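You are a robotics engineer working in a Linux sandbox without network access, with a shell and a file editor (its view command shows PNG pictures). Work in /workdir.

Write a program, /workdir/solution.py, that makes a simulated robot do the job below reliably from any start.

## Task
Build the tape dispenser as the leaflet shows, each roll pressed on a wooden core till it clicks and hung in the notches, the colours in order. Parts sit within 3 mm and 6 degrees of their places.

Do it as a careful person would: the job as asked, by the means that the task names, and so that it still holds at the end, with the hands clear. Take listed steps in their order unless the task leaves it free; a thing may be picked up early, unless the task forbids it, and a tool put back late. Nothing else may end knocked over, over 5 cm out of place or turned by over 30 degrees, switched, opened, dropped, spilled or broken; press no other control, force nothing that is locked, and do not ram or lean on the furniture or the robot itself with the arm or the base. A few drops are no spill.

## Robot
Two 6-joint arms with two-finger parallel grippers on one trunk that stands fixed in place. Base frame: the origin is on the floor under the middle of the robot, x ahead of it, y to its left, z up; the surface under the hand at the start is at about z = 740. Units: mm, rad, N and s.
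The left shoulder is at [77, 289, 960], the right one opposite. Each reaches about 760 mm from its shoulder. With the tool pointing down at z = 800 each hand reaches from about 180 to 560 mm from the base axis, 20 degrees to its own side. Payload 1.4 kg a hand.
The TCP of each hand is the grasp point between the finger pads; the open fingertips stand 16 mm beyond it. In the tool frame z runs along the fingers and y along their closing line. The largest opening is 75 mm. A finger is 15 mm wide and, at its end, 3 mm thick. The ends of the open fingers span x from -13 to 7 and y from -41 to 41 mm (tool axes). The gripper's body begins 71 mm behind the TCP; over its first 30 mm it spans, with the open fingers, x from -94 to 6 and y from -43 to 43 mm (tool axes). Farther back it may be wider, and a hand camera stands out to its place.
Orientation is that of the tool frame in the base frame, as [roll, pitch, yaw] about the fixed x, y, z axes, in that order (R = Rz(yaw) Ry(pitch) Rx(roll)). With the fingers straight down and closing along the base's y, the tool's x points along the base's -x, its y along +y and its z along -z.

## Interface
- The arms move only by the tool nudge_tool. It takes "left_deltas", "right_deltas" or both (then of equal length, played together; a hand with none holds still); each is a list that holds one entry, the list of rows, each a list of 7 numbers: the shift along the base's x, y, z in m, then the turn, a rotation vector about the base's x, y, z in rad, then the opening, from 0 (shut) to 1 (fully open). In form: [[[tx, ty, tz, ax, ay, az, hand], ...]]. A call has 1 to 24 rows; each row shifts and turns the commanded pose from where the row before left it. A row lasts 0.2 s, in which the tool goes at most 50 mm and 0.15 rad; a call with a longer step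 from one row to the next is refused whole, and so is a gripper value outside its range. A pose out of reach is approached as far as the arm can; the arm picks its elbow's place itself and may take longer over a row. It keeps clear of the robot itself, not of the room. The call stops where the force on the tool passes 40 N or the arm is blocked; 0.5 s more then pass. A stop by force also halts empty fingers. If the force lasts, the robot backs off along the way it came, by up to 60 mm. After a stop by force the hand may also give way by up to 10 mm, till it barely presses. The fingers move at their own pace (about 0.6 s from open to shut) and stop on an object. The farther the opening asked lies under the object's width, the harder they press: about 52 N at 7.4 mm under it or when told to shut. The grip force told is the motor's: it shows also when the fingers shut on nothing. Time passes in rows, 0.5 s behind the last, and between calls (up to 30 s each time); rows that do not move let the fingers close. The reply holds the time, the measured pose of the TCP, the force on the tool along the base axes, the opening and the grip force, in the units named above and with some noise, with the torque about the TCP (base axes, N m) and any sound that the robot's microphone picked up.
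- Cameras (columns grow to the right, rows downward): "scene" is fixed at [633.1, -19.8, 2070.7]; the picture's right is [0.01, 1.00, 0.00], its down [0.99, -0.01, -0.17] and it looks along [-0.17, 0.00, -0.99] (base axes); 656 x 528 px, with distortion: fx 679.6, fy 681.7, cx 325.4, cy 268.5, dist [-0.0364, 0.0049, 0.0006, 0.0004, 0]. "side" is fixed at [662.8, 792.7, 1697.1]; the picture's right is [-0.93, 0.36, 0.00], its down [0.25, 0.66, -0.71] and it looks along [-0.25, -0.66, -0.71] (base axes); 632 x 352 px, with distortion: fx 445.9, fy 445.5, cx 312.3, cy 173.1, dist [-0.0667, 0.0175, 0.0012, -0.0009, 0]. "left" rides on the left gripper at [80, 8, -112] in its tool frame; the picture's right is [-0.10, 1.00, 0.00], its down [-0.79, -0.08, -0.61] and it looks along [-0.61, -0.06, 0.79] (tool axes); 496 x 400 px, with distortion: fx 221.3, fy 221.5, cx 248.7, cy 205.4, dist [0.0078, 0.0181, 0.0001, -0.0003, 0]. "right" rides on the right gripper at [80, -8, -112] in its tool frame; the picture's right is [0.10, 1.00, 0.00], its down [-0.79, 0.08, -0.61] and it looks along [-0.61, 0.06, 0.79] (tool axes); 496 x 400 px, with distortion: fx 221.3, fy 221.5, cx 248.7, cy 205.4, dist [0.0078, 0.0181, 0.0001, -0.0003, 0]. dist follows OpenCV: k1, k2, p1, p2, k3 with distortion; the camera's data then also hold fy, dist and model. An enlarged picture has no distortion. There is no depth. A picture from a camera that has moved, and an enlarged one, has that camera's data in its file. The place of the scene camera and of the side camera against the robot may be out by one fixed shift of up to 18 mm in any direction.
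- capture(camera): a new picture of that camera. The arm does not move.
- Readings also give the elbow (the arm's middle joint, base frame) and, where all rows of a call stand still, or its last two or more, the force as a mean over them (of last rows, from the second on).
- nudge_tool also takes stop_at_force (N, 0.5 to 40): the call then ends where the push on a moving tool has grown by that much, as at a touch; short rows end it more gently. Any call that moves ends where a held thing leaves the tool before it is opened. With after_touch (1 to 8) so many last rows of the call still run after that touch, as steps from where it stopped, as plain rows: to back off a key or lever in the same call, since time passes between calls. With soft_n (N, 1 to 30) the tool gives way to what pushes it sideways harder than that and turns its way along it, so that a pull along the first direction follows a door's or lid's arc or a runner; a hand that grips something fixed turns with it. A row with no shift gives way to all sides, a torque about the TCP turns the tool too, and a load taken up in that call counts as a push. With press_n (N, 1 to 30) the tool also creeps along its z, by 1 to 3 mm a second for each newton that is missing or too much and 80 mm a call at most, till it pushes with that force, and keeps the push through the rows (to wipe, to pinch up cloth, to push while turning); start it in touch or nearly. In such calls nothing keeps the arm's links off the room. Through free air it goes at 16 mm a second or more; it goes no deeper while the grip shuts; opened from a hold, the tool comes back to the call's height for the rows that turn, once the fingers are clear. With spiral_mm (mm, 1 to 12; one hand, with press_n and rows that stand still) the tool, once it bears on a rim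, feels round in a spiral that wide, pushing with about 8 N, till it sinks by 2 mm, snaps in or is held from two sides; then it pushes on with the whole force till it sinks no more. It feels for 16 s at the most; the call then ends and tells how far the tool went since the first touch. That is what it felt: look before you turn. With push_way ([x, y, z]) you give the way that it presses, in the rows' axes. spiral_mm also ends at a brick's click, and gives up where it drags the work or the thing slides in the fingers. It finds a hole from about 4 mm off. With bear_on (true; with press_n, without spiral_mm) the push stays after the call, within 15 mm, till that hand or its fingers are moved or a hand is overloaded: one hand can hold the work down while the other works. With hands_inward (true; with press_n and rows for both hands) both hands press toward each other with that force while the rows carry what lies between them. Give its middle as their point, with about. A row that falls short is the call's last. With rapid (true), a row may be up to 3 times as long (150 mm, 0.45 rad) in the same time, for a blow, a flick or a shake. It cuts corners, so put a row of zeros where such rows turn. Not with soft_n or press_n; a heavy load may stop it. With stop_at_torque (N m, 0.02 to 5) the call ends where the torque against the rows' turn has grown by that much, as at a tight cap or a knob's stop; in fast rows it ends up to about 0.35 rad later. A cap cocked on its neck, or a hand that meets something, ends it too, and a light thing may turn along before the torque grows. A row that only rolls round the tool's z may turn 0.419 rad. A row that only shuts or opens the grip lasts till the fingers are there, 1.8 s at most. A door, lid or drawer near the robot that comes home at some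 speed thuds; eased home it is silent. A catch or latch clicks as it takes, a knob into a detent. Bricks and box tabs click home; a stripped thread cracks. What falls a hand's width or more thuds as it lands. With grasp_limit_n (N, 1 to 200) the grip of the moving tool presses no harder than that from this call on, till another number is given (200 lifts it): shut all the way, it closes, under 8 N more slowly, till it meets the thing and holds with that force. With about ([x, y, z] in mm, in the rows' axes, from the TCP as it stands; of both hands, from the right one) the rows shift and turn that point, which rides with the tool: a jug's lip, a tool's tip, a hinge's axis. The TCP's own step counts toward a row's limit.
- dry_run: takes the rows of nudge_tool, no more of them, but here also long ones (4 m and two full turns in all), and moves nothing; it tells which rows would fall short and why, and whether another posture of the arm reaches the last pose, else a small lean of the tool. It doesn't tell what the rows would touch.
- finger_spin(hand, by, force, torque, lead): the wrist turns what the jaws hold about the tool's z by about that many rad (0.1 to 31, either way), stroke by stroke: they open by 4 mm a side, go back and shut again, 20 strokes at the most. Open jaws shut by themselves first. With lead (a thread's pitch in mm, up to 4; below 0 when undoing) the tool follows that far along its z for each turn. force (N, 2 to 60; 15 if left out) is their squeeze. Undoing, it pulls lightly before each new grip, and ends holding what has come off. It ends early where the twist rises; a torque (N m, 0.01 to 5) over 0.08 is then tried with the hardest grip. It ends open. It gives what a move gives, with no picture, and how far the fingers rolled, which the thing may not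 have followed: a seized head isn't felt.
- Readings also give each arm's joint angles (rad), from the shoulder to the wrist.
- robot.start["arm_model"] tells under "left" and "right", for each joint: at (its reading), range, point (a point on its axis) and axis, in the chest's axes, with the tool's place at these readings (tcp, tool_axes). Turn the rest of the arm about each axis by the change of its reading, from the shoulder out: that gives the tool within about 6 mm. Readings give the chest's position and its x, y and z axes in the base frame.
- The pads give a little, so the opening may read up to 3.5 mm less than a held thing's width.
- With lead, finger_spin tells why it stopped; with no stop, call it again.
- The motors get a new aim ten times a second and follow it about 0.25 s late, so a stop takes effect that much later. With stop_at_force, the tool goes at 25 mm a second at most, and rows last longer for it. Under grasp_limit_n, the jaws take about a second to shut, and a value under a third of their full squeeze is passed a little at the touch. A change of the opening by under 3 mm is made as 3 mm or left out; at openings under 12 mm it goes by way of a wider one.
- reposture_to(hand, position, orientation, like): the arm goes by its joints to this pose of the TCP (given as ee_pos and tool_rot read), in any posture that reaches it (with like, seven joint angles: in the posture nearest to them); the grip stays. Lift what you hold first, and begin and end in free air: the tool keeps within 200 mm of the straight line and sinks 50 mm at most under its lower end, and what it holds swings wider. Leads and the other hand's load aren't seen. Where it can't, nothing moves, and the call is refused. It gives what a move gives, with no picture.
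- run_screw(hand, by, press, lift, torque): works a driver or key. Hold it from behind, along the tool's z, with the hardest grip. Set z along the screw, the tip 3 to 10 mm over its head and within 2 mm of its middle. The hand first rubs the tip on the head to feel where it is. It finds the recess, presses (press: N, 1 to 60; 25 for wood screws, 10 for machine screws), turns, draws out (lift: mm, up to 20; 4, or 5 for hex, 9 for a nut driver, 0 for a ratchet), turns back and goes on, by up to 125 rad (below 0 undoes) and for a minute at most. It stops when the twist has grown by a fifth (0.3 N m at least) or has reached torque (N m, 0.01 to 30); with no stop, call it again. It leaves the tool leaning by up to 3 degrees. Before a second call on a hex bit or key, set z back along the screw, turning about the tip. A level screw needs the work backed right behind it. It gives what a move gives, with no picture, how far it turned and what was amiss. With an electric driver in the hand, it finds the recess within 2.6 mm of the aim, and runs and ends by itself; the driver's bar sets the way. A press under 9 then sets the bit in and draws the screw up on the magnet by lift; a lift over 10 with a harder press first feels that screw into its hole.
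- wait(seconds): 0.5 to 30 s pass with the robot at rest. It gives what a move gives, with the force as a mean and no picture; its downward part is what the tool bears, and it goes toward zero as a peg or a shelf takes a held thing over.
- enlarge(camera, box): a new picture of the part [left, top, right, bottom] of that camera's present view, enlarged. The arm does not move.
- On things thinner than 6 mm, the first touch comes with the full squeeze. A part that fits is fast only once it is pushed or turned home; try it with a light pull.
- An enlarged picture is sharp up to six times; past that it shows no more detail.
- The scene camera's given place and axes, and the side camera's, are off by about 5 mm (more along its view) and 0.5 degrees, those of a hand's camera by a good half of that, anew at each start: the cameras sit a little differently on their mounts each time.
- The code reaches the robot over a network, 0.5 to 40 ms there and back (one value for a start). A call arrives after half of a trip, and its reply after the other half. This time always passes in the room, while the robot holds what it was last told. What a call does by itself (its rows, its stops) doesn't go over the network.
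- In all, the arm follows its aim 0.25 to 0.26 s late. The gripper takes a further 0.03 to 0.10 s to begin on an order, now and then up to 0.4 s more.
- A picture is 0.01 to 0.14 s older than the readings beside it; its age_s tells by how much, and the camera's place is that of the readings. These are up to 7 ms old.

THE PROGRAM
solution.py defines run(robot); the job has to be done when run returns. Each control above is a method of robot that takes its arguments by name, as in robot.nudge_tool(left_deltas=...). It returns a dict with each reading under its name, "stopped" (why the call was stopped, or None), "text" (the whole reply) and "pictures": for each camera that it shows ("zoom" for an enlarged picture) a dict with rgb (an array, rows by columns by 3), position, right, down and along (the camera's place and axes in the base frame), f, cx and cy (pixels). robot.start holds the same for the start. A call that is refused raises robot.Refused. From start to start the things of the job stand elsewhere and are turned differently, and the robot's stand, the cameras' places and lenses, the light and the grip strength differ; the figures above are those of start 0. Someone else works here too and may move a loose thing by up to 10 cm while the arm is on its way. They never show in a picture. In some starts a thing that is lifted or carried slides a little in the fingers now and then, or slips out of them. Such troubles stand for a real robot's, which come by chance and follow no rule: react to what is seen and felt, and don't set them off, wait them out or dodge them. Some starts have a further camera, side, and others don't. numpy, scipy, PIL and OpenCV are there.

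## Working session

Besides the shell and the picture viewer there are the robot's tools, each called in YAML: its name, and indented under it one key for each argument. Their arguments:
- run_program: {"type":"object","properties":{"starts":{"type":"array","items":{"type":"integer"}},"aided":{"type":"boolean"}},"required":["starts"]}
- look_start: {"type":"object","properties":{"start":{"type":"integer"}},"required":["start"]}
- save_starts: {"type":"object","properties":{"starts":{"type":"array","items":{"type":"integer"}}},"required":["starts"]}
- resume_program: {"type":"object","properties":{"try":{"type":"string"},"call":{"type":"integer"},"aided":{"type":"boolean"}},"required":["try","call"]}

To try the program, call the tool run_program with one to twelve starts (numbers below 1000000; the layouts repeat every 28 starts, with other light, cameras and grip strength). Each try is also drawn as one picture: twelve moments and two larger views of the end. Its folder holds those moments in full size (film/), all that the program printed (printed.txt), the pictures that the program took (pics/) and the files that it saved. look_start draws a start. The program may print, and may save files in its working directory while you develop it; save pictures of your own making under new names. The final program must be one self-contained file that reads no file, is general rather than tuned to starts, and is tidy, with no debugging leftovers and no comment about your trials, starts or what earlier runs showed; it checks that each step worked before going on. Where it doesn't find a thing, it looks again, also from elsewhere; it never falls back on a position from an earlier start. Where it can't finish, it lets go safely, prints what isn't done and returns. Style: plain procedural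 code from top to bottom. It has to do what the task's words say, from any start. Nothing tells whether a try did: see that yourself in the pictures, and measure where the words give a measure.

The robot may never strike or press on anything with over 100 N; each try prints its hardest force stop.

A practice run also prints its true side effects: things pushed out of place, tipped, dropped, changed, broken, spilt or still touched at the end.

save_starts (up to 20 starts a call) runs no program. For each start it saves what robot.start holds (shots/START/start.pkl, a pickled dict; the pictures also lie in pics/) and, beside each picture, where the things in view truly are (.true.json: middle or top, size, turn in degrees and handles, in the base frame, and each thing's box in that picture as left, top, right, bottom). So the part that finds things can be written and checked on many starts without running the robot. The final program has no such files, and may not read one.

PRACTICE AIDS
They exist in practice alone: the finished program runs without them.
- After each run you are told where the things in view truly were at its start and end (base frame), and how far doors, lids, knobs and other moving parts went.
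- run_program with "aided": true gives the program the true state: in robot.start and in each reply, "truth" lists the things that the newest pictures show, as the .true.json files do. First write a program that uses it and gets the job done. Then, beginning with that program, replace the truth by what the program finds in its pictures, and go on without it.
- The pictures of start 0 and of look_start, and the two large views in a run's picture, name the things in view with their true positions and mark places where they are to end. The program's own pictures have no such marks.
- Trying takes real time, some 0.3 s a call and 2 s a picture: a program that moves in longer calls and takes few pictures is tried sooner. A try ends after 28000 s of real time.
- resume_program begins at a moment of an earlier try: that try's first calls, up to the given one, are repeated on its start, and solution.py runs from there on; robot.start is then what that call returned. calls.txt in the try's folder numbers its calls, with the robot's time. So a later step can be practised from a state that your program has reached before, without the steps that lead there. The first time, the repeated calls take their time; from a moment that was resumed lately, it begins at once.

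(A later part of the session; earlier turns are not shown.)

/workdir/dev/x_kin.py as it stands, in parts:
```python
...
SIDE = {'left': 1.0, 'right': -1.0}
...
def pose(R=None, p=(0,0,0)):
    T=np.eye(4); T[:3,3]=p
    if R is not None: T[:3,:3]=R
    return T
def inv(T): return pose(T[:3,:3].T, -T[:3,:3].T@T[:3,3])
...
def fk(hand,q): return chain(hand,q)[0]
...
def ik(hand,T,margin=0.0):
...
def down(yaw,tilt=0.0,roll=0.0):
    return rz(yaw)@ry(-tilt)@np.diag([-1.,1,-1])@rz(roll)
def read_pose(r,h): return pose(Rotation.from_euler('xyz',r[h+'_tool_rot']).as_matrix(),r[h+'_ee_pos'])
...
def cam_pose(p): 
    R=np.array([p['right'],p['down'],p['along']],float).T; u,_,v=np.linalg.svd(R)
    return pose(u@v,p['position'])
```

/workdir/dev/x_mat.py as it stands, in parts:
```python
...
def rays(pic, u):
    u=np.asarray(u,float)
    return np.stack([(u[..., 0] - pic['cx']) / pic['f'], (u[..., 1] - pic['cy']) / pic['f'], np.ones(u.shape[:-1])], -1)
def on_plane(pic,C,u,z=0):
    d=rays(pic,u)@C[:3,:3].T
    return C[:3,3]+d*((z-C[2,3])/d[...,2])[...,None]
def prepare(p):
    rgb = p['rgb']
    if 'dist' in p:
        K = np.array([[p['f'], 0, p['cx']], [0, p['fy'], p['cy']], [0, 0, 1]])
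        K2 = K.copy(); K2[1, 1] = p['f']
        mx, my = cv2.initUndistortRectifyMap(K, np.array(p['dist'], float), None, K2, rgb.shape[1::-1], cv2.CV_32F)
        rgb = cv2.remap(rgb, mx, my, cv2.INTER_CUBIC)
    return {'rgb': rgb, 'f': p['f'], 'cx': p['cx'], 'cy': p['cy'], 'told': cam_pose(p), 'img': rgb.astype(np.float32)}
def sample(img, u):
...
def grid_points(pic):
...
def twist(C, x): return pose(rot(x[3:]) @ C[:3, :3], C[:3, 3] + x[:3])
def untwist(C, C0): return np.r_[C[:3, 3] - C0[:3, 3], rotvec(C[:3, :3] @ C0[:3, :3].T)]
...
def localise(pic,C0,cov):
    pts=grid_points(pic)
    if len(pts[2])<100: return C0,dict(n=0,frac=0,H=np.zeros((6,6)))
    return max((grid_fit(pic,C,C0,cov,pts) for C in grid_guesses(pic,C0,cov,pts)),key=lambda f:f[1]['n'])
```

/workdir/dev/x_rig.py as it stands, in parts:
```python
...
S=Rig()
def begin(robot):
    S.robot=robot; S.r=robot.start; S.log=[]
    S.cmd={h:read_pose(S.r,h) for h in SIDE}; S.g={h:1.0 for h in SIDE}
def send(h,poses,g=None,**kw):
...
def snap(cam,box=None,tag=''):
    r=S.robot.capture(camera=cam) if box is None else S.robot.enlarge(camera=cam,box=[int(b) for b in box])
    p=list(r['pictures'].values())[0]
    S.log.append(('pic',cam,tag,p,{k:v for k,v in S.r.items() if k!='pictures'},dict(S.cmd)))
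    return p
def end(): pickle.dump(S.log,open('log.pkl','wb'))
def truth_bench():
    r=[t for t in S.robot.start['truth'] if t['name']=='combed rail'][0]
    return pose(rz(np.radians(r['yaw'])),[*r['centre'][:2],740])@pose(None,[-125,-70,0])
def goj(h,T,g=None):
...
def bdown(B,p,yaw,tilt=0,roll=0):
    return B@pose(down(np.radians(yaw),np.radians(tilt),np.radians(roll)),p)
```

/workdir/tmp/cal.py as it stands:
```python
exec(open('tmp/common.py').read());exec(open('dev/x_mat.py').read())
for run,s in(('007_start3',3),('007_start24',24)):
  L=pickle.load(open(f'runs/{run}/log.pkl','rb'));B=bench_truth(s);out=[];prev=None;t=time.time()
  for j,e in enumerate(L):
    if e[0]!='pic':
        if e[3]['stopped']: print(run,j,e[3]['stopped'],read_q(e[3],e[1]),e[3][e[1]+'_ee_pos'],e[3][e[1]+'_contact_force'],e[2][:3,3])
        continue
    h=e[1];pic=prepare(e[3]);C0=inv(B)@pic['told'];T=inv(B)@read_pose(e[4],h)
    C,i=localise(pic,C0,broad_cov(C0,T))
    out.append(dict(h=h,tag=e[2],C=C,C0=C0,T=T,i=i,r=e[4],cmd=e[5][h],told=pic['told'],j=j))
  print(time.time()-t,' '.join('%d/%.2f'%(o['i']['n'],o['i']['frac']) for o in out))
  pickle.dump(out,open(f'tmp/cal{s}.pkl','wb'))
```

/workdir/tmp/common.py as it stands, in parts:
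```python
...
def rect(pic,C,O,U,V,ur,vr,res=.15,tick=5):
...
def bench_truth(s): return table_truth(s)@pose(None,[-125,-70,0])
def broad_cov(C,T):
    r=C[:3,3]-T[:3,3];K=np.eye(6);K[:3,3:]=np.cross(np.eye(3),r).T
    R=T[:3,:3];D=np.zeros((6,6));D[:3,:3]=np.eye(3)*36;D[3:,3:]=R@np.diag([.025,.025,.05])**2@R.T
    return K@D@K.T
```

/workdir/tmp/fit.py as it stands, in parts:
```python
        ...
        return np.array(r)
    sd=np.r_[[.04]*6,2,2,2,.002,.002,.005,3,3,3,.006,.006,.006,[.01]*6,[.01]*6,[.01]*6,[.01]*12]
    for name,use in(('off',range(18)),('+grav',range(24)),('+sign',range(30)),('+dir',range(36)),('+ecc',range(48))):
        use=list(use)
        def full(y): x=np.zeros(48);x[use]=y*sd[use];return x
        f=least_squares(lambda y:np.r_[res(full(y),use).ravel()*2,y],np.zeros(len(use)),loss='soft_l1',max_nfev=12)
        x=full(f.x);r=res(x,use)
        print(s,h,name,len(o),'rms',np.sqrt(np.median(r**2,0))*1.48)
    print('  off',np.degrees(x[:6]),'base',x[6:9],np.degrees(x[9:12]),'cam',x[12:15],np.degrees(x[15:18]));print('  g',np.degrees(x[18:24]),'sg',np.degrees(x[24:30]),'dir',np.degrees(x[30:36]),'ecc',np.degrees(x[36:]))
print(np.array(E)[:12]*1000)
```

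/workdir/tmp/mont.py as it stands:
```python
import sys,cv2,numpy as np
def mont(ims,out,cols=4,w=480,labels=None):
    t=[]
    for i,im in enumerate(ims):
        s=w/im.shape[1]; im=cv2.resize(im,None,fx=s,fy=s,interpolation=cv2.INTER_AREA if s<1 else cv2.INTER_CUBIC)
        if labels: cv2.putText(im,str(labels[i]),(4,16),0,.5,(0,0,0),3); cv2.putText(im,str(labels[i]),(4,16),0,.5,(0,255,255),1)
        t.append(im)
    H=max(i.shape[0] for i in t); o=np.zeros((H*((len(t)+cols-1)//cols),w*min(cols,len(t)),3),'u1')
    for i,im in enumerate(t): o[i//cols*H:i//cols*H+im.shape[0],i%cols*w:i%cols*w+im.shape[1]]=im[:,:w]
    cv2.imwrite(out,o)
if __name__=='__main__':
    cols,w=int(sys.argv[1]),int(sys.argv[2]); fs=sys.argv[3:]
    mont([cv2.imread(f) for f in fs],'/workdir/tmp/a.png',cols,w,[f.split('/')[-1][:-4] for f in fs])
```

```bash
cd /workdir; python3 - <<'E'
s=open('tmp/fit.py').read()
s=s.replace("loss='soft_l1',max_nfev=12)","loss='cauchy',f_scale=3,max_nfev=30)").replace("np.zeros(len(use)),loss","np.r_[y0,np.zeros(len(use)-len(y0))],loss").replace("        x=full(f.x)","        y0=f.x;x=full(f.x)").replace("    for name,use in","    y0=[]\n    for name,use in")
s=s.replace("np.sqrt(np.median(r**2,0))*1.48)","np.sqrt(np.median(r**2,0))*1.48,'out',(abs(r).max(1)>2.5).sum())").replace("print(np.array(E)[:12]*1000)","")
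s=s.replace("    print('  off'","    print([(a['j'],rr.round(0).tolist()) for a,rr in zip(o,r) if abs(rr).max()>2.5]) if name=='+dir' else 0\n    print('  off'").replace(",('+ecc',range(48))","").replace(",'ecc',np.degrees(x[36:])","").replace("('+sign',range(30)),","")
s=s.replace("2,2,2,.002,.002,.005","2,2,2,.005,.005,.001")
open('tmp/fit.py','w').write(s)
E
python3 tmp/fit.py
```

```text
3 left off 45 rms [1.5  0.7  0.72 1.   0.64 0.83] out 4
3 left +grav 45 rms [1.14 0.87 0.52 0.99 0.53 0.8 ] out 4
3 left +dir 45 rms [0.45 0.74 0.43 1.06 0.42 0.26] out 3
[(119, [2.0, -12.0, -14.0, -6.0, -2.0, -0.0]), (153, [-1.0, 2.0, 4.0, 2.0, 1.0, 1.0]), (209, [-0.0, 3.0, 8.0, 6.0, -0.0, -0.0])]
  off [ 0.27 -0.4   0.09 -2.04 -0.14  2.61] base [  3.53 -10.17   3.19] [0.4  0.53 0.01] cam [ 1.7   1.81 -5.99] [-0.08  0.15 -0.02]
  g [ 0.    0.09 -0.14  0.62  0.05  0.  ] sg [ 0.   -0.02  0.01 -0.03  0.1   0.  ] dir [-0.16 -0.02 -0.01 -0.02 -0.05 -0.06]
3 right off 48 rms [0.95 1.06 0.64 0.41 0.52 0.93] out 0
3 right +grav 48 rms [0.5  0.93 0.4  0.35 0.48 0.82] out 0
3 right +dir 48 rms [0.32 0.33 0.22 0.38 0.32 0.22] out 0
[]
  off [ 0.06 -0.37 -0.06  2.05  0.26  2.72] base [-5.41  8.14  2.3 ] [0.5  0.47 0.03] cam [1.36 2.21 0.15] [-0.14 -0.02  0.  ]
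  g [ 0.    0.06  0.02  0.29  0.35 -0.  ] sg [-0.   -0.02 -0.    0.09  0.08  0.  ] dir [-0.18 -0.08 -0.03 -0.05 -0.08 -0.06]
24 left off 41 rms [1.63 0.71 0.47 0.58 0.53 0.84] out 5
24 left +grav 41 rms [1.66 0.74 0.54 0.69 0.41 0.8 ] out 5
24 left +dir 41 rms [0.68 0.44 0.35 0.52 0.34 0.26] out 3
[(131, [5.0, -8.0, -12.0, -8.0, -5.0, 0.0]), (157, [3.0, -8.0, -10.0, -6.0, -4.0, 0.0]), (159, [-6.0, 12.0, 15.0, 6.0, 4.0, 0.0])]
  off [-0.05  0.01  0.49  2.95 -1.07 -1.37] base [-13.11  10.77   3.07] [0.92 1.05 0.  ] cam [ 0.03  0.61 -3.75] [-0.15  0.01  0.05]
  g [ 0.    0.07 -0.16  0.52  0.18  0.  ] sg [0.   0.   0.03 0.01 0.06 0.  ] dir [-0.18 -0.05 -0.02  0.02 -0.05 -0.09]
24 right off 44 rms [0.5  1.79 0.44 0.44 0.54 0.8 ] out 0
24 right +grav 44 rms [0.36 1.27 0.39 0.3  0.38 0.77] out 0
24 right +dir 44 rms [0.27 0.48 0.34 0.27 0.32 0.26] out 0
[]
  off [ 0.02 -0.69  0.03  0.11  0.31 -1.8 ] base [-5.08  2.27 -0.34] [0.53 0.   0.03] cam [-0.55  0.43  0.31] [0.01 0.13 0.08]
  g [-0.    0.05  0.15  0.34 -0.15 -0.  ] sg [-0.   -0.04  0.    0.06  0.07  0.  ] dir [-0.17 -0.07 -0.02 -0.03 -0.05 -0.07]
```

```bash
cd /workdir; cat > tmp/t.py <<'E'
exec(open('tmp/common.py').read());exec(open('dev/x_mat.py').read())
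for s in(3,24):
  O=pickle.load(open(f'tmp/cal{s}.pkl','rb'));L=pickle.load(open(f'runs/007_start{s}/log.pkl','rb'))
  for h in SIDE:
    H=np.zeros((6,6));g=np.zeros(6);rs=[];lines={}
    for a in O:
        if a['h']!=h or a['i']['frac']<.8 or a['i']['n']<600: continue
        pic=prepare(L[a['j']][3]);p,n,w=grid_points(pic);C=a['C']
        X=on_plane(pic,C,p);T=on_plane(pic,C,p+np.c_[-n[:,1],n[:,0]])-X;k=np.argmin(abs(T[:,:2]),1);i=np.arange(len(k));x=X[i,k];t=np.round(x/50)*50
        mm=abs((on_plane(pic,C,p+n)-X)[i,k]);ok=(abs(x-t)<1.5*mm)&(w>.45*np.percentile(w,97))&(mm<2)
        for kk,tt,xx in zip(k[ok],t[ok],x[ok]): lines.setdefault((kk,tt),[]).append(xx-tt)
        def f(y):
            q=dict(pic);q['f']*=1+y[6];q['cx']+=y[7];q['cy']+=y[8];r=rays(q,p[ok]);r[:,:2]*=1+y[9]*(r[:,:2]**2).sum(1)[:,None];r[:,1]*=1+y[10]
            c=twist(C,y[:6]);d=r@c[:3,:3].T;X=c[:3,3]-d*(c[2,3]/d[:,2])[:,None];X[:,1]*=1+y[11];return (X[np.arange(ok.sum()),k[ok]]-t[ok])/mm[ok]
        e=f(np.zeros(12));J=np.array([(f(np.eye(12)[j]*1e-5)-e)/1e-5 for j in range(12)]).T;W=1/(1+(e/.4)**2)
        A=J.T*W@J;b=J.T@(W*e);S=A[6:,:6]@np.linalg.inv(A[:6,:6]);H+=A[6:,6:]-S@A[:6,6:];g+=b[6:]-S@b[:6];rs.append(np.median(abs(e)))
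    print(s,h,'f%,cx,cy,k1,asp%,ysc%',-np.linalg.solve(H,g)*[100,1,1,100,100,100],np.median(rs))
    print({(int(k[0]),int(k[1])):round(float(np.median(v)),2) for k,v in sorted(lines.items()) if len(v)>300})
E
python3 tmp/t.py
```

```text
3 left f%,cx,cy,k1,asp%,ysc% [ 0.4  -0.33  0.66  0.01  0.11 -0.14] 0.11887700976971213
{(0, 0): -0.07, (0, 50): 0.11, (0, 100): 0.11, (0, 150): -0.2, (0, 200): 0.19, (0, 250): 0.04, (0, 300): -0.18, (0, 350): 0.06, (0, 400): 0.14, (0, 450): 0.01, (1, 0): 0.01, (1, 50): -0.1, (1, 100): 0.09, (1, 150): -0.45, (1, 200): -0.12, (1, 250): -0.07}
3 right f%,cx,cy,k1,asp%,ysc% [-0.08 -0.45 -0.47 -0.04 -0.04 -0.13] 0.12979531049026438
{(0, 100): 0.21, (0, 150): -0.2, (0, 200): 0.29, (0, 250): 0.07, (0, 300): -0.21, (0, 350): 0.06, (0, 400): 0.09, (0, 450): 0.06, (0, 500): -0.06, (0, 550): 0.02, (0, 600): -0.04, (1, 0): -0.04, (1, 50): -0.11, (1, 100): 0.17, (1, 150): -0.19, (1, 200): -0.12, (1, 250): -0.0}
24 left f%,cx,cy,k1,asp%,ysc% [-0.18 -0.29 -1.74 -0.05 -0.39 -0.17] 0.14737261428997506
{(0, 0): -0.08, (0, 50): 0.21, (0, 100): 0.14, (0, 150): -0.2, (0, 200): 0.16, (0, 250): 0.06, (0, 300): -0.25, (0, 350): 0.07, (0, 400): 0.06, (1, 0): -0.01, (1, 50): -0.13, (1, 100): 0.15, (1, 150): -0.22, (1, 200): -0.14, (1, 250): 0.05}
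24 right f%,cx,cy,k1,asp%,ysc% [ 0.05 -0.4  -0.28 -0.03 -0.05 -0.1 ] 0.12904267690989127
{(0, 100): 0.14, (0, 150): -0.23, (0, 200): 0.31, (0, 250): 0.16, (0, 300): -0.2, (0, 350): 0.09, (0, 400): 0.06, (0, 450): 0.05, (0, 500): -0.07, (0, 550): 0.01, (0, 600): 0.02, (1, 0): -0.03, (1, 50): -0.1, (1, 100): 0.2, (1, 150): -0.16, (1, 200): -0.12, (1, 250): -0.03}
```

```bash
cd /workdir
cat > dev/e3.py <<'E'
def zoom_at(cam,pic,P,half):
    C=cam_pose(pic);Y=(np.asarray(P)-C[:3,3])@C[:3,:3];u=pic['f']*Y[0]/Y[2]+pic['cx'];v=pic['f']*Y[1]/Y[2]+pic['cy'];r=half*pic['f']/Y[2]
    H,W=pic['rgb'].shape[:2]
    return [max(0,u-r*1.25),max(0,v-r),min(W,u+r*1.25),min(H,v+r)]
def run(robot):
    begin(robot); B=truth_bench(); sc=robot.start['pictures']['scene']
    def view(h,p,yaw,tilt,target,half,tag,roll=0):
        T=bdown(B,p,yaw,tilt,roll)
        if goj(h,T) is None: print('no',tag); return
        pic=snap(h,tag=tag); snap(h,zoom_at(h,pic,(B@[*target,1])[:3],half),tag+'z')
    goj('right',pose(down(-.3),[260,-300,1050]))
    h='left'
    view(h,(125,170,100),90,35,(110,180,30),70,'rackA')
    view(h,(60,120,80),90,35,(60,170,20),45,'rackB')
    view(h,(125,110,70),90,20,(125,70,14),70,'railA')
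    view(h,(190,70,70),20,0,(150,70,14),60,'railB')
    view(h,(100,150,90),120,30,(110,170,20),70,'rackC')
    # gripper profiles
    eye=np.array(sc['position'])
    for k,(p,ax,g) in enumerate([((400,230,1000),1,1),((400,230,1000),1,0),((400,230,1000),0,1),((400,230,1000),0,0.13)]):
        d=eye-p; d/=np.linalg.norm(d); best=None
        for sg in(1,-1):
            for a in np.radians(np.arange(0,360,10)):
                u=np.cross(d,[0,0,1]);u/=np.linalg.norm(u);v=np.cross(d,u);z=np.cos(a)*u+np.sin(a)*v
                R=np.c_[np.cross(sg*d,z),sg*d,z] if ax else np.c_[sg*d,np.cross(z,sg*d),z]
                T=pose(R,np.array(p)+z*60);q=ik(h,T,.1)
                if q is not None and (best is None or z[2]<best[0]): best=(z[2],T)
        goj(h,best[1],g); goj(h,best[1],g); robot.wait(seconds=1); snap(h,tag='gripc')
        snap('scene',zoom_at('scene',sc,(best[1]@[-30,0,-90,1])[:3],150),'grip'); snap('scene',zoom_at('scene',sc,(best[1]@[-10,0,-30,1])[:3],60),'gripz')
    goj(h,pose(down(.5),[230,450,1000]),1)
    h='right'
    T=[t for t in robot.start['truth']]
    loc=lambda n:[(inv(B)@[*t['centre'],1])[:3] for t in T if n in t['name']]
    b=loc('base')[0]
    for k,(yaw,tilt,d) in enumerate([(90,0,(0,30,70)),(160,0,(-20,0,70)),(90,30,(0,40,70)),(170,30,(-40,0,70))]): view(h,b+d,yaw,tilt,b,75,'base%d'%k)
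    view(h,(495,190,80),90,0,(495,180,12),75,'jigA'); view(h,(495,170,70),120,30,(495,180,12),75,'jigB')
    for k,c in enumerate(loc('core')):
        if k<4: view(h,c+[0,10,55],100,35,c,25,'core%d'%k)
    c=loc('yellow')[0]; view(h,c+[-20,0,60],160,30,c,30,'rollA'); view(h,c+[-20,0,60],160,-5,c,30,'rollB')
    end()
E
cat dev/x_kin.py dev/x_rig.py dev/e3.py > solution.py
```

```text
(no output)
```

run_program:
  starts: [26]
  aided: true

```text
start 26: the program ran to its end; ended at 55 s after 70 calls; force stops 0; side effects: none; picture: runs/008_start26/film.png
truly, at the start (base frame, mm): dispenser base middle [448.0, -18.0, 748.0], turned -40.0 degrees; notched cheek middle [659.0, 143.0, 772.0], turned -135.0 degrees; notched cheek middle [634.0, 118.0, 772.0], turned -135.0 degrees; notched cheek middle [608.0, 92.0, 772.0], turned -135.0 degrees; notched cheek middle [583.0, 67.0, 772.0], turned -135.0 degrees; notched cheek middle [557.0, 41.0, 772.0], turned -135.0 degrees; combed rail middle [520.0, 159.0, 757.0], turned -135.0 degrees; wooden core middle [404.0, 133.0, 754.0], turned -130.0 degrees; wooden core middle [244.0, -218.0, 754.0], turned 104.0 degrees; wooden core middle [425.0, -129.0, 754.0], turned -148.0 degrees; wooden core middle [275.0, -126.0, 754.0], turned 158.0 degrees; red tape roll middle [285.0, -284.0, 747.0], turned -122.0 degrees; yellow tape roll middle [306.0, -59.0, 747.0], turned -132.0 degrees; green tape roll middle [331.0, -357.0, 747.0], turned -167.0 degrees; blue tape roll middle [269.0, 2.0, 747.0], turned -123.0 degrees; leaflet middle [587.0, -177.0, 873.0], turned -135.0 degrees
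truly, at the end (base frame, mm): dispenser base middle [448.0, -18.0, 748.0], turned -40.0 degrees; notched cheek middle [659.0, 143.0, 772.0], turned -135.0 degrees; notched cheek middle [634.0, 118.0, 772.0], turned -135.0 degrees; notched cheek middle [608.0, 92.0, 772.0], turned -135.0 degrees; notched cheek middle [583.0, 67.0, 772.0], turned -135.0 degrees; notched cheek middle [557.0, 41.0, 772.0], turned -135.0 degrees; combed rail middle [520.0, 159.0, 757.0], turned -135.0 degrees; wooden core middle [404.0, 133.0, 754.0], turned -130.0 degrees; wooden core middle [244.0, -218.0, 754.0], turned 104.0 degrees; wooden core middle [425.0, -129.0, 754.0], turned -148.0 degrees; wooden core middle [275.0, -126.0, 754.0], turned 158.0 degrees; red tape roll middle [285.0, -284.0, 747.0], turned -122.0 degrees; yellow tape roll middle [306.0, -59.0, 747.0], turned -132.0 degrees; green tape roll middle [331.0, -357.0, 747.0], turned -167.0 degrees; blue tape roll middle [269.0, 2.0, 747.0], turned -123.0 degrees; leaflet middle [587.0, -177.0, 873.0], turned -135.0 degrees
no base1
no core0
```

```bash
cd /workdir; sed -i "s/'cx': p\['cx'\], 'cy': p\['cy'\]/'cx': p['cx']-.5, 'cy': p['cy']-.5/" dev/x_mat.py; cat > tmp/t.py <<'E'
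exec(open('tmp/common.py').read());exec(open('dev/x_mat.py').read())
L=[e for e in pickle.load(open('runs/008_start26/log.pkl','rb')) if e[0]=='pic'];B=bench_truth(26)
V={};ims=[];G=[]
for e in L:
    pic=prepare(e[3]);C0=inv(B)@pic['told']
    if e[1]!='scene' and 'dist' in e[3]:
        T=inv(B)@read_pose(e[4],e[1]);C,i=localise(pic,C0,broad_cov(C0,T));Tt=C@inv(C0)@T if i['frac']>.7 else T;print(e[2],i['n'],'%.2f'%i['frac'],untwist(C,C0)*[1,1,1,57,57,57])
    if e[1]=='scene':
        k=len(G)//2;U=[1,0,0] if k<2 else [0,1,0];z=e[2]=='gripz'
        G.append(rect(pic,inv(Tt)@C0,[0,0,0],U,[0,0,-1],(-60,60) if z else(-150,130),(-30,80) if z else(-40,260),.25 if z else .6,5 if z else 20))
    else: V[e[2]]=(pic,C)
pickle.dump(V,open('tmp/V.pkl','wb'))
mont([G[0],G[1],G[4],G[5],G[6],G[7]],'tmp/a.png',3,470)
mont([v[0]['rgb'][...,::-1] for k,v in V.items() if k.endswith('z')],'tmp/b.png',5,380,[k for k in V if k.endswith('z')])
E
python3 tmp/t.py
```

```text
rackA 162 0.39 [ 5.26 19.36 -7.86  1.24 -1.05  4.69]
rackB 251 0.31 [ 1.3  -8.64 -5.46 -0.06 -1.39  1.88]
railA 1238 0.85 [-0.01  5.55  1.16 -3.31  0.12  0.28]
railB 1028 0.93 [-0.57  1.76 -1.9  -2.8   0.96  0.11]
rackC 708 0.99 [-0.9   5.3  -0.05 -3.07 -0.16  0.34]
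gripc 622 0.93 [-5.29  6.49  0.54 -2.54  0.36  0.04]
gripc 746 0.95 [-4.82  6.19  0.15 -2.47  0.45  0.07]
gripc 624 0.97 [-1.78  3.69 -4.35 -2.32  0.84 -0.08]
gripc 929 0.98 [-1.77  3.95 -4.25 -2.36  0.82 -0.06]
base0 904 0.90 [ 5.57  2.75 11.88 -1.73 -3.2   3.24]
base2 518 0.84 [10.76  1.22  6.26 -1.92 -4.86  2.66]
base3 668 0.85 [16.3  14.06  6.15  0.45 -3.58  2.49]
jigA 824 0.86 [ 4.36  2.21 14.98 -2.46 -2.34  3.36]
jigB 407 0.85 [12.65  3.41  9.56 -1.05 -4.54  2.94]
core1 482 0.94 [11.99  1.98  9.17 -1.01 -4.76  2.86]
core2 434 0.98 [12.76  0.55  7.46 -1.2  -4.75  3.24]
core3 751 0.95 [12.75  5.39  8.22 -0.81 -5.17  2.71]
rollA 1019 0.92 [12.13 14.75  9.32  0.83 -4.02  3.32]
rollB 1217 0.90 [ 2.43 15.79 14.1  -0.99 -2.84  3.05]
```

View /workdir/tmp/a.png

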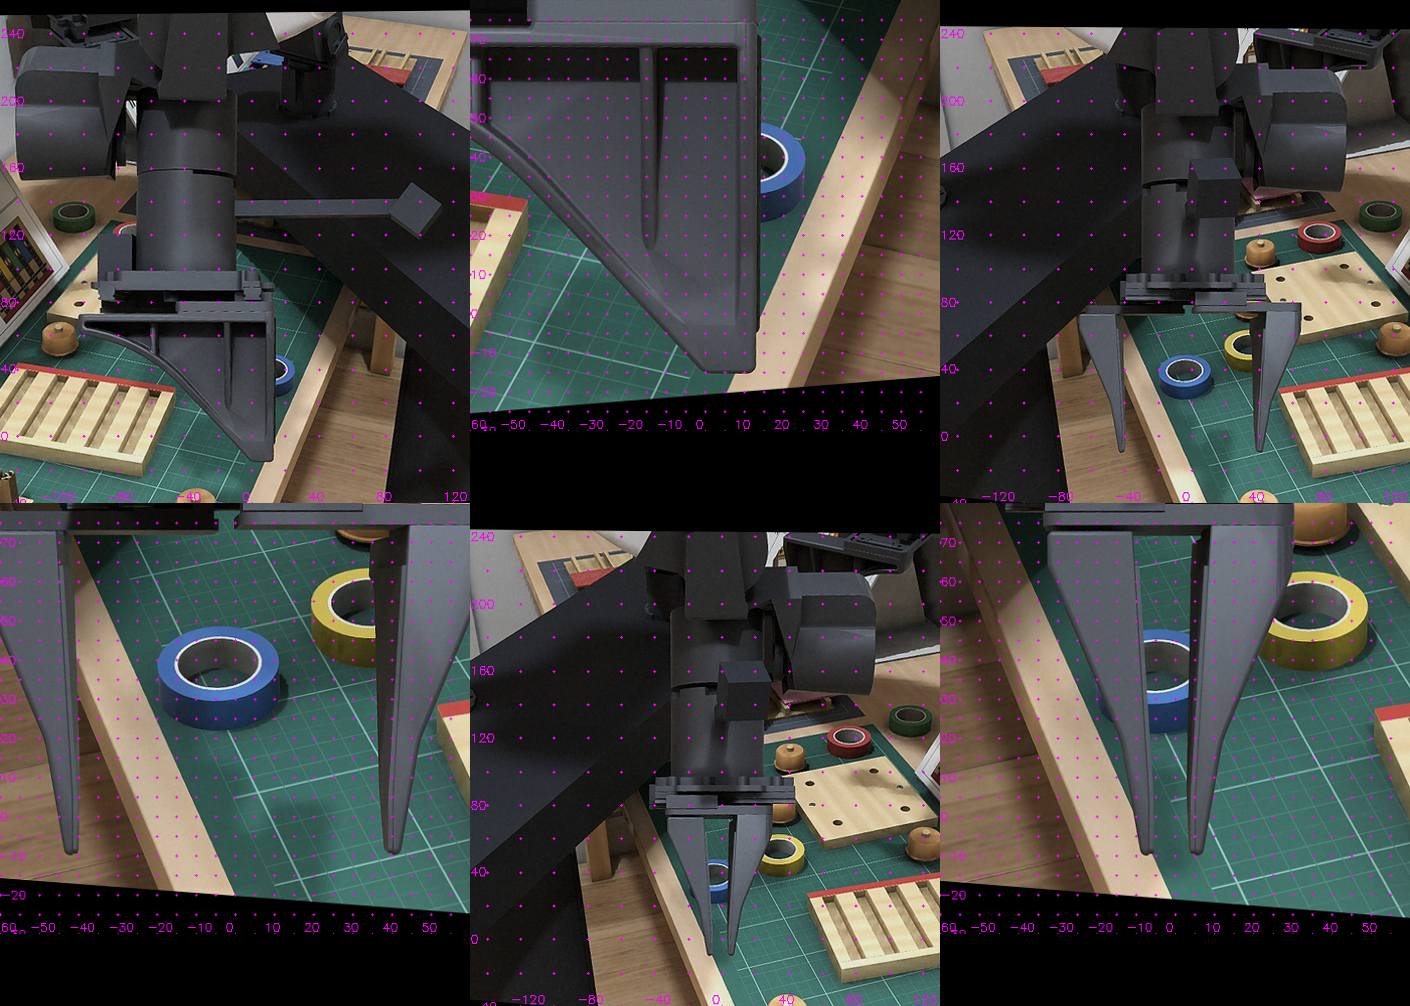

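View /workdir/tmp/b.png

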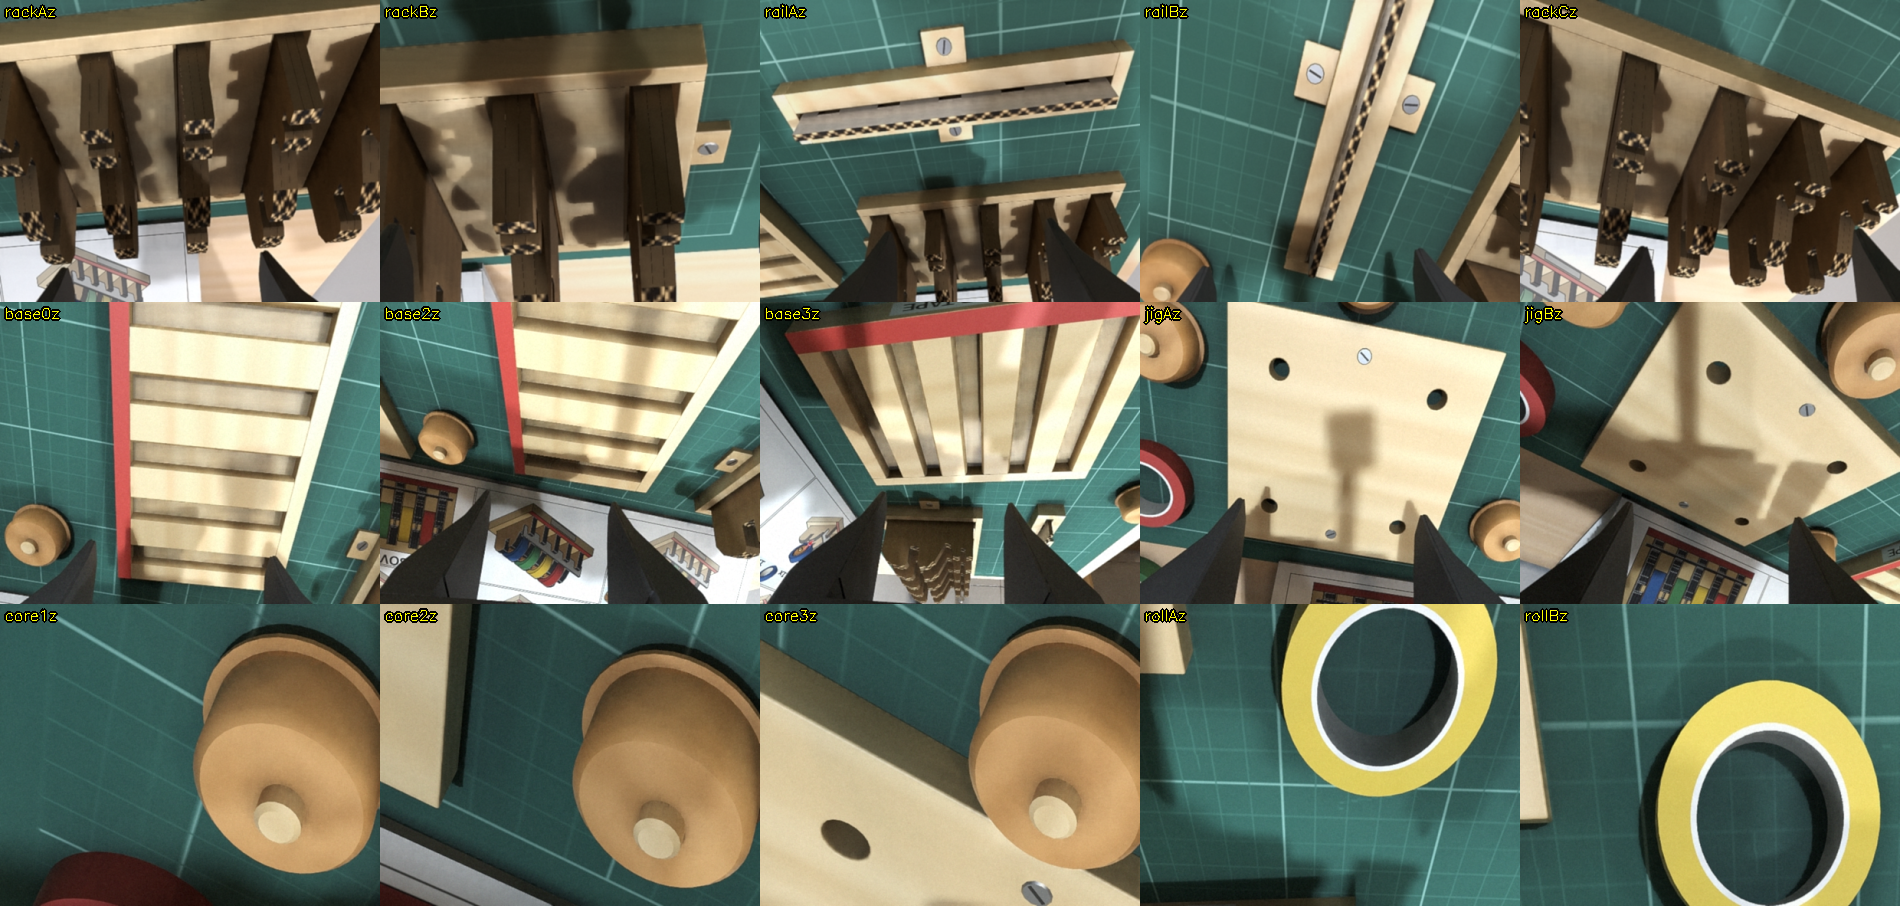

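```bash
cd /workdir
cat > dev/e4.py <<'E'
def run(robot):
    begin(robot); B=truth_bench()
    goj('right',pose(down(-.3),[260,-300,1050]))
    h='left'
    for p,tilt in(((300,130,75),45),((200,20,80),10)):
        T=bdown(B,p,90,tilt); goj(h,T); q0=ik(h,T)
        seq=list(range(0,36,3))+list(range(36,-36,-3))+list(range(-36,37,3))
        for k in seq:
            send(h,[fk(h,q0+k*1e-3*np.array([.6,1,1,.7,.7,.7]))]); snap(h,tag=k)
        for k in(0,0,0,-36,0,0,36,0,0):
            send(h,[fk(h,q0+k*1e-3*np.array([.6,1,1,.7,.7,.7]))]*2); snap(h,tag=k)
    end()
E
cat dev/x_kin.py dev/x_rig.py dev/e4.py > solution.py
```

```text
(no output)
```

run_program:
  starts: [25]
  aided: true

```text
start 25: the program ran to its end; ended at 114 s after 282 calls; force stops 0; side effects: none; picture: runs/009_start25/film.png
truly, at the start (base frame, mm): dispenser base middle [511.0, -83.0, 748.0], turned -138.0 degrees; notched cheek middle [694.0, 107.0, 772.0], turned -135.0 degrees; notched cheek middle [669.0, 82.0, 772.0], turned -135.0 degrees; notched cheek middle [643.0, 57.0, 772.0], turned -135.0 degrees; notched cheek middle [618.0, 31.0, 772.0], turned -135.0 degrees; notched cheek middle [593.0, 6.0, 772.0], turned -135.0 degrees; combed rail middle [555.0, 124.0, 757.0], turned -135.0 degrees; wooden core middle [347.0, 19.0, 754.0], turned -179.0 degrees; wooden core middle [327.0, -88.0, 754.0], turned -92.0 degrees; wooden core middle [425.0, -394.0, 754.0], turned 117.0 degrees; wooden core middle [353.0, -433.0, 754.0], turned -93.0 degrees; red tape roll middle [346.0, -333.0, 747.0], turned -55.0 degrees; yellow tape roll middle [437.0, 69.0, 747.0], turned 76.0 degrees; green tape roll middle [234.0, -268.0, 747.0], turned -40.0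 degrees; blue tape roll middle [262.0, -160.0, 747.0], turned -128.0 degrees; pink paper block middle [232.0, -404.0, 755.0], turned -136.0 degrees
truly, at the end (base frame, mm): dispenser base middle [511.0, -83.0, 748.0], turned -138.0 degrees; notched cheek middle [694.0, 107.0, 772.0], turned -135.0 degrees; notched cheek middle [669.0, 82.0, 772.0], turned -135.0 degrees; notched cheek middle [643.0, 57.0, 772.0], turned -135.0 degrees; notched cheek middle [618.0, 31.0, 772.0], turned -135.0 degrees; notched cheek middle [593.0, 6.0, 772.0], turned -135.0 degrees; combed rail middle [555.0, 124.0, 757.0], turned -135.0 degrees; wooden core middle [347.0, 19.0, 754.0], turned -179.0 degrees; wooden core middle [327.0, -88.0, 754.0], turned -92.0 degrees; wooden core middle [425.0, -394.0, 754.0], turned 117.0 degrees; wooden core middle [353.0, -433.0, 754.0], turned -93.0 degrees; red tape roll middle [346.0, -333.0, 747.0], turned -55.0 degrees; yellow tape roll middle [437.0, 69.0, 747.0], turned 76.0 degrees; green tape roll middle [234.0, -268.0, 747.0], turned -40.0 degrees; blue tape roll middle [262.0, -160.0, 747.0], turned -128.0 degrees; leaflet middle [623.0, -213.0, 873.0], turned -135.0 degrees
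```

```bash
cd /workdir; ls; ls dev tmp runs
```

```text
dev
pics
runs
shots
solution.py
start0
tmp
dev:
e1.py
e2.py
e3.py
e4.py
x_kin.py
x_mat.py
x_rig.py

runs:
003_start17
004_start13
005_start1
006_start17
007_start24
007_start3
008_start26
009_start25

tmp:
C17.pkl
V.pkl
a.png
b.png
cal.py
cal24.pkl
cal3.pkl
common.py
fit.py
kin0.py
m0.png
m1.png
m2.png
m3.png
m4.png
mont.py
t.py
tab.py
truths.txt
```

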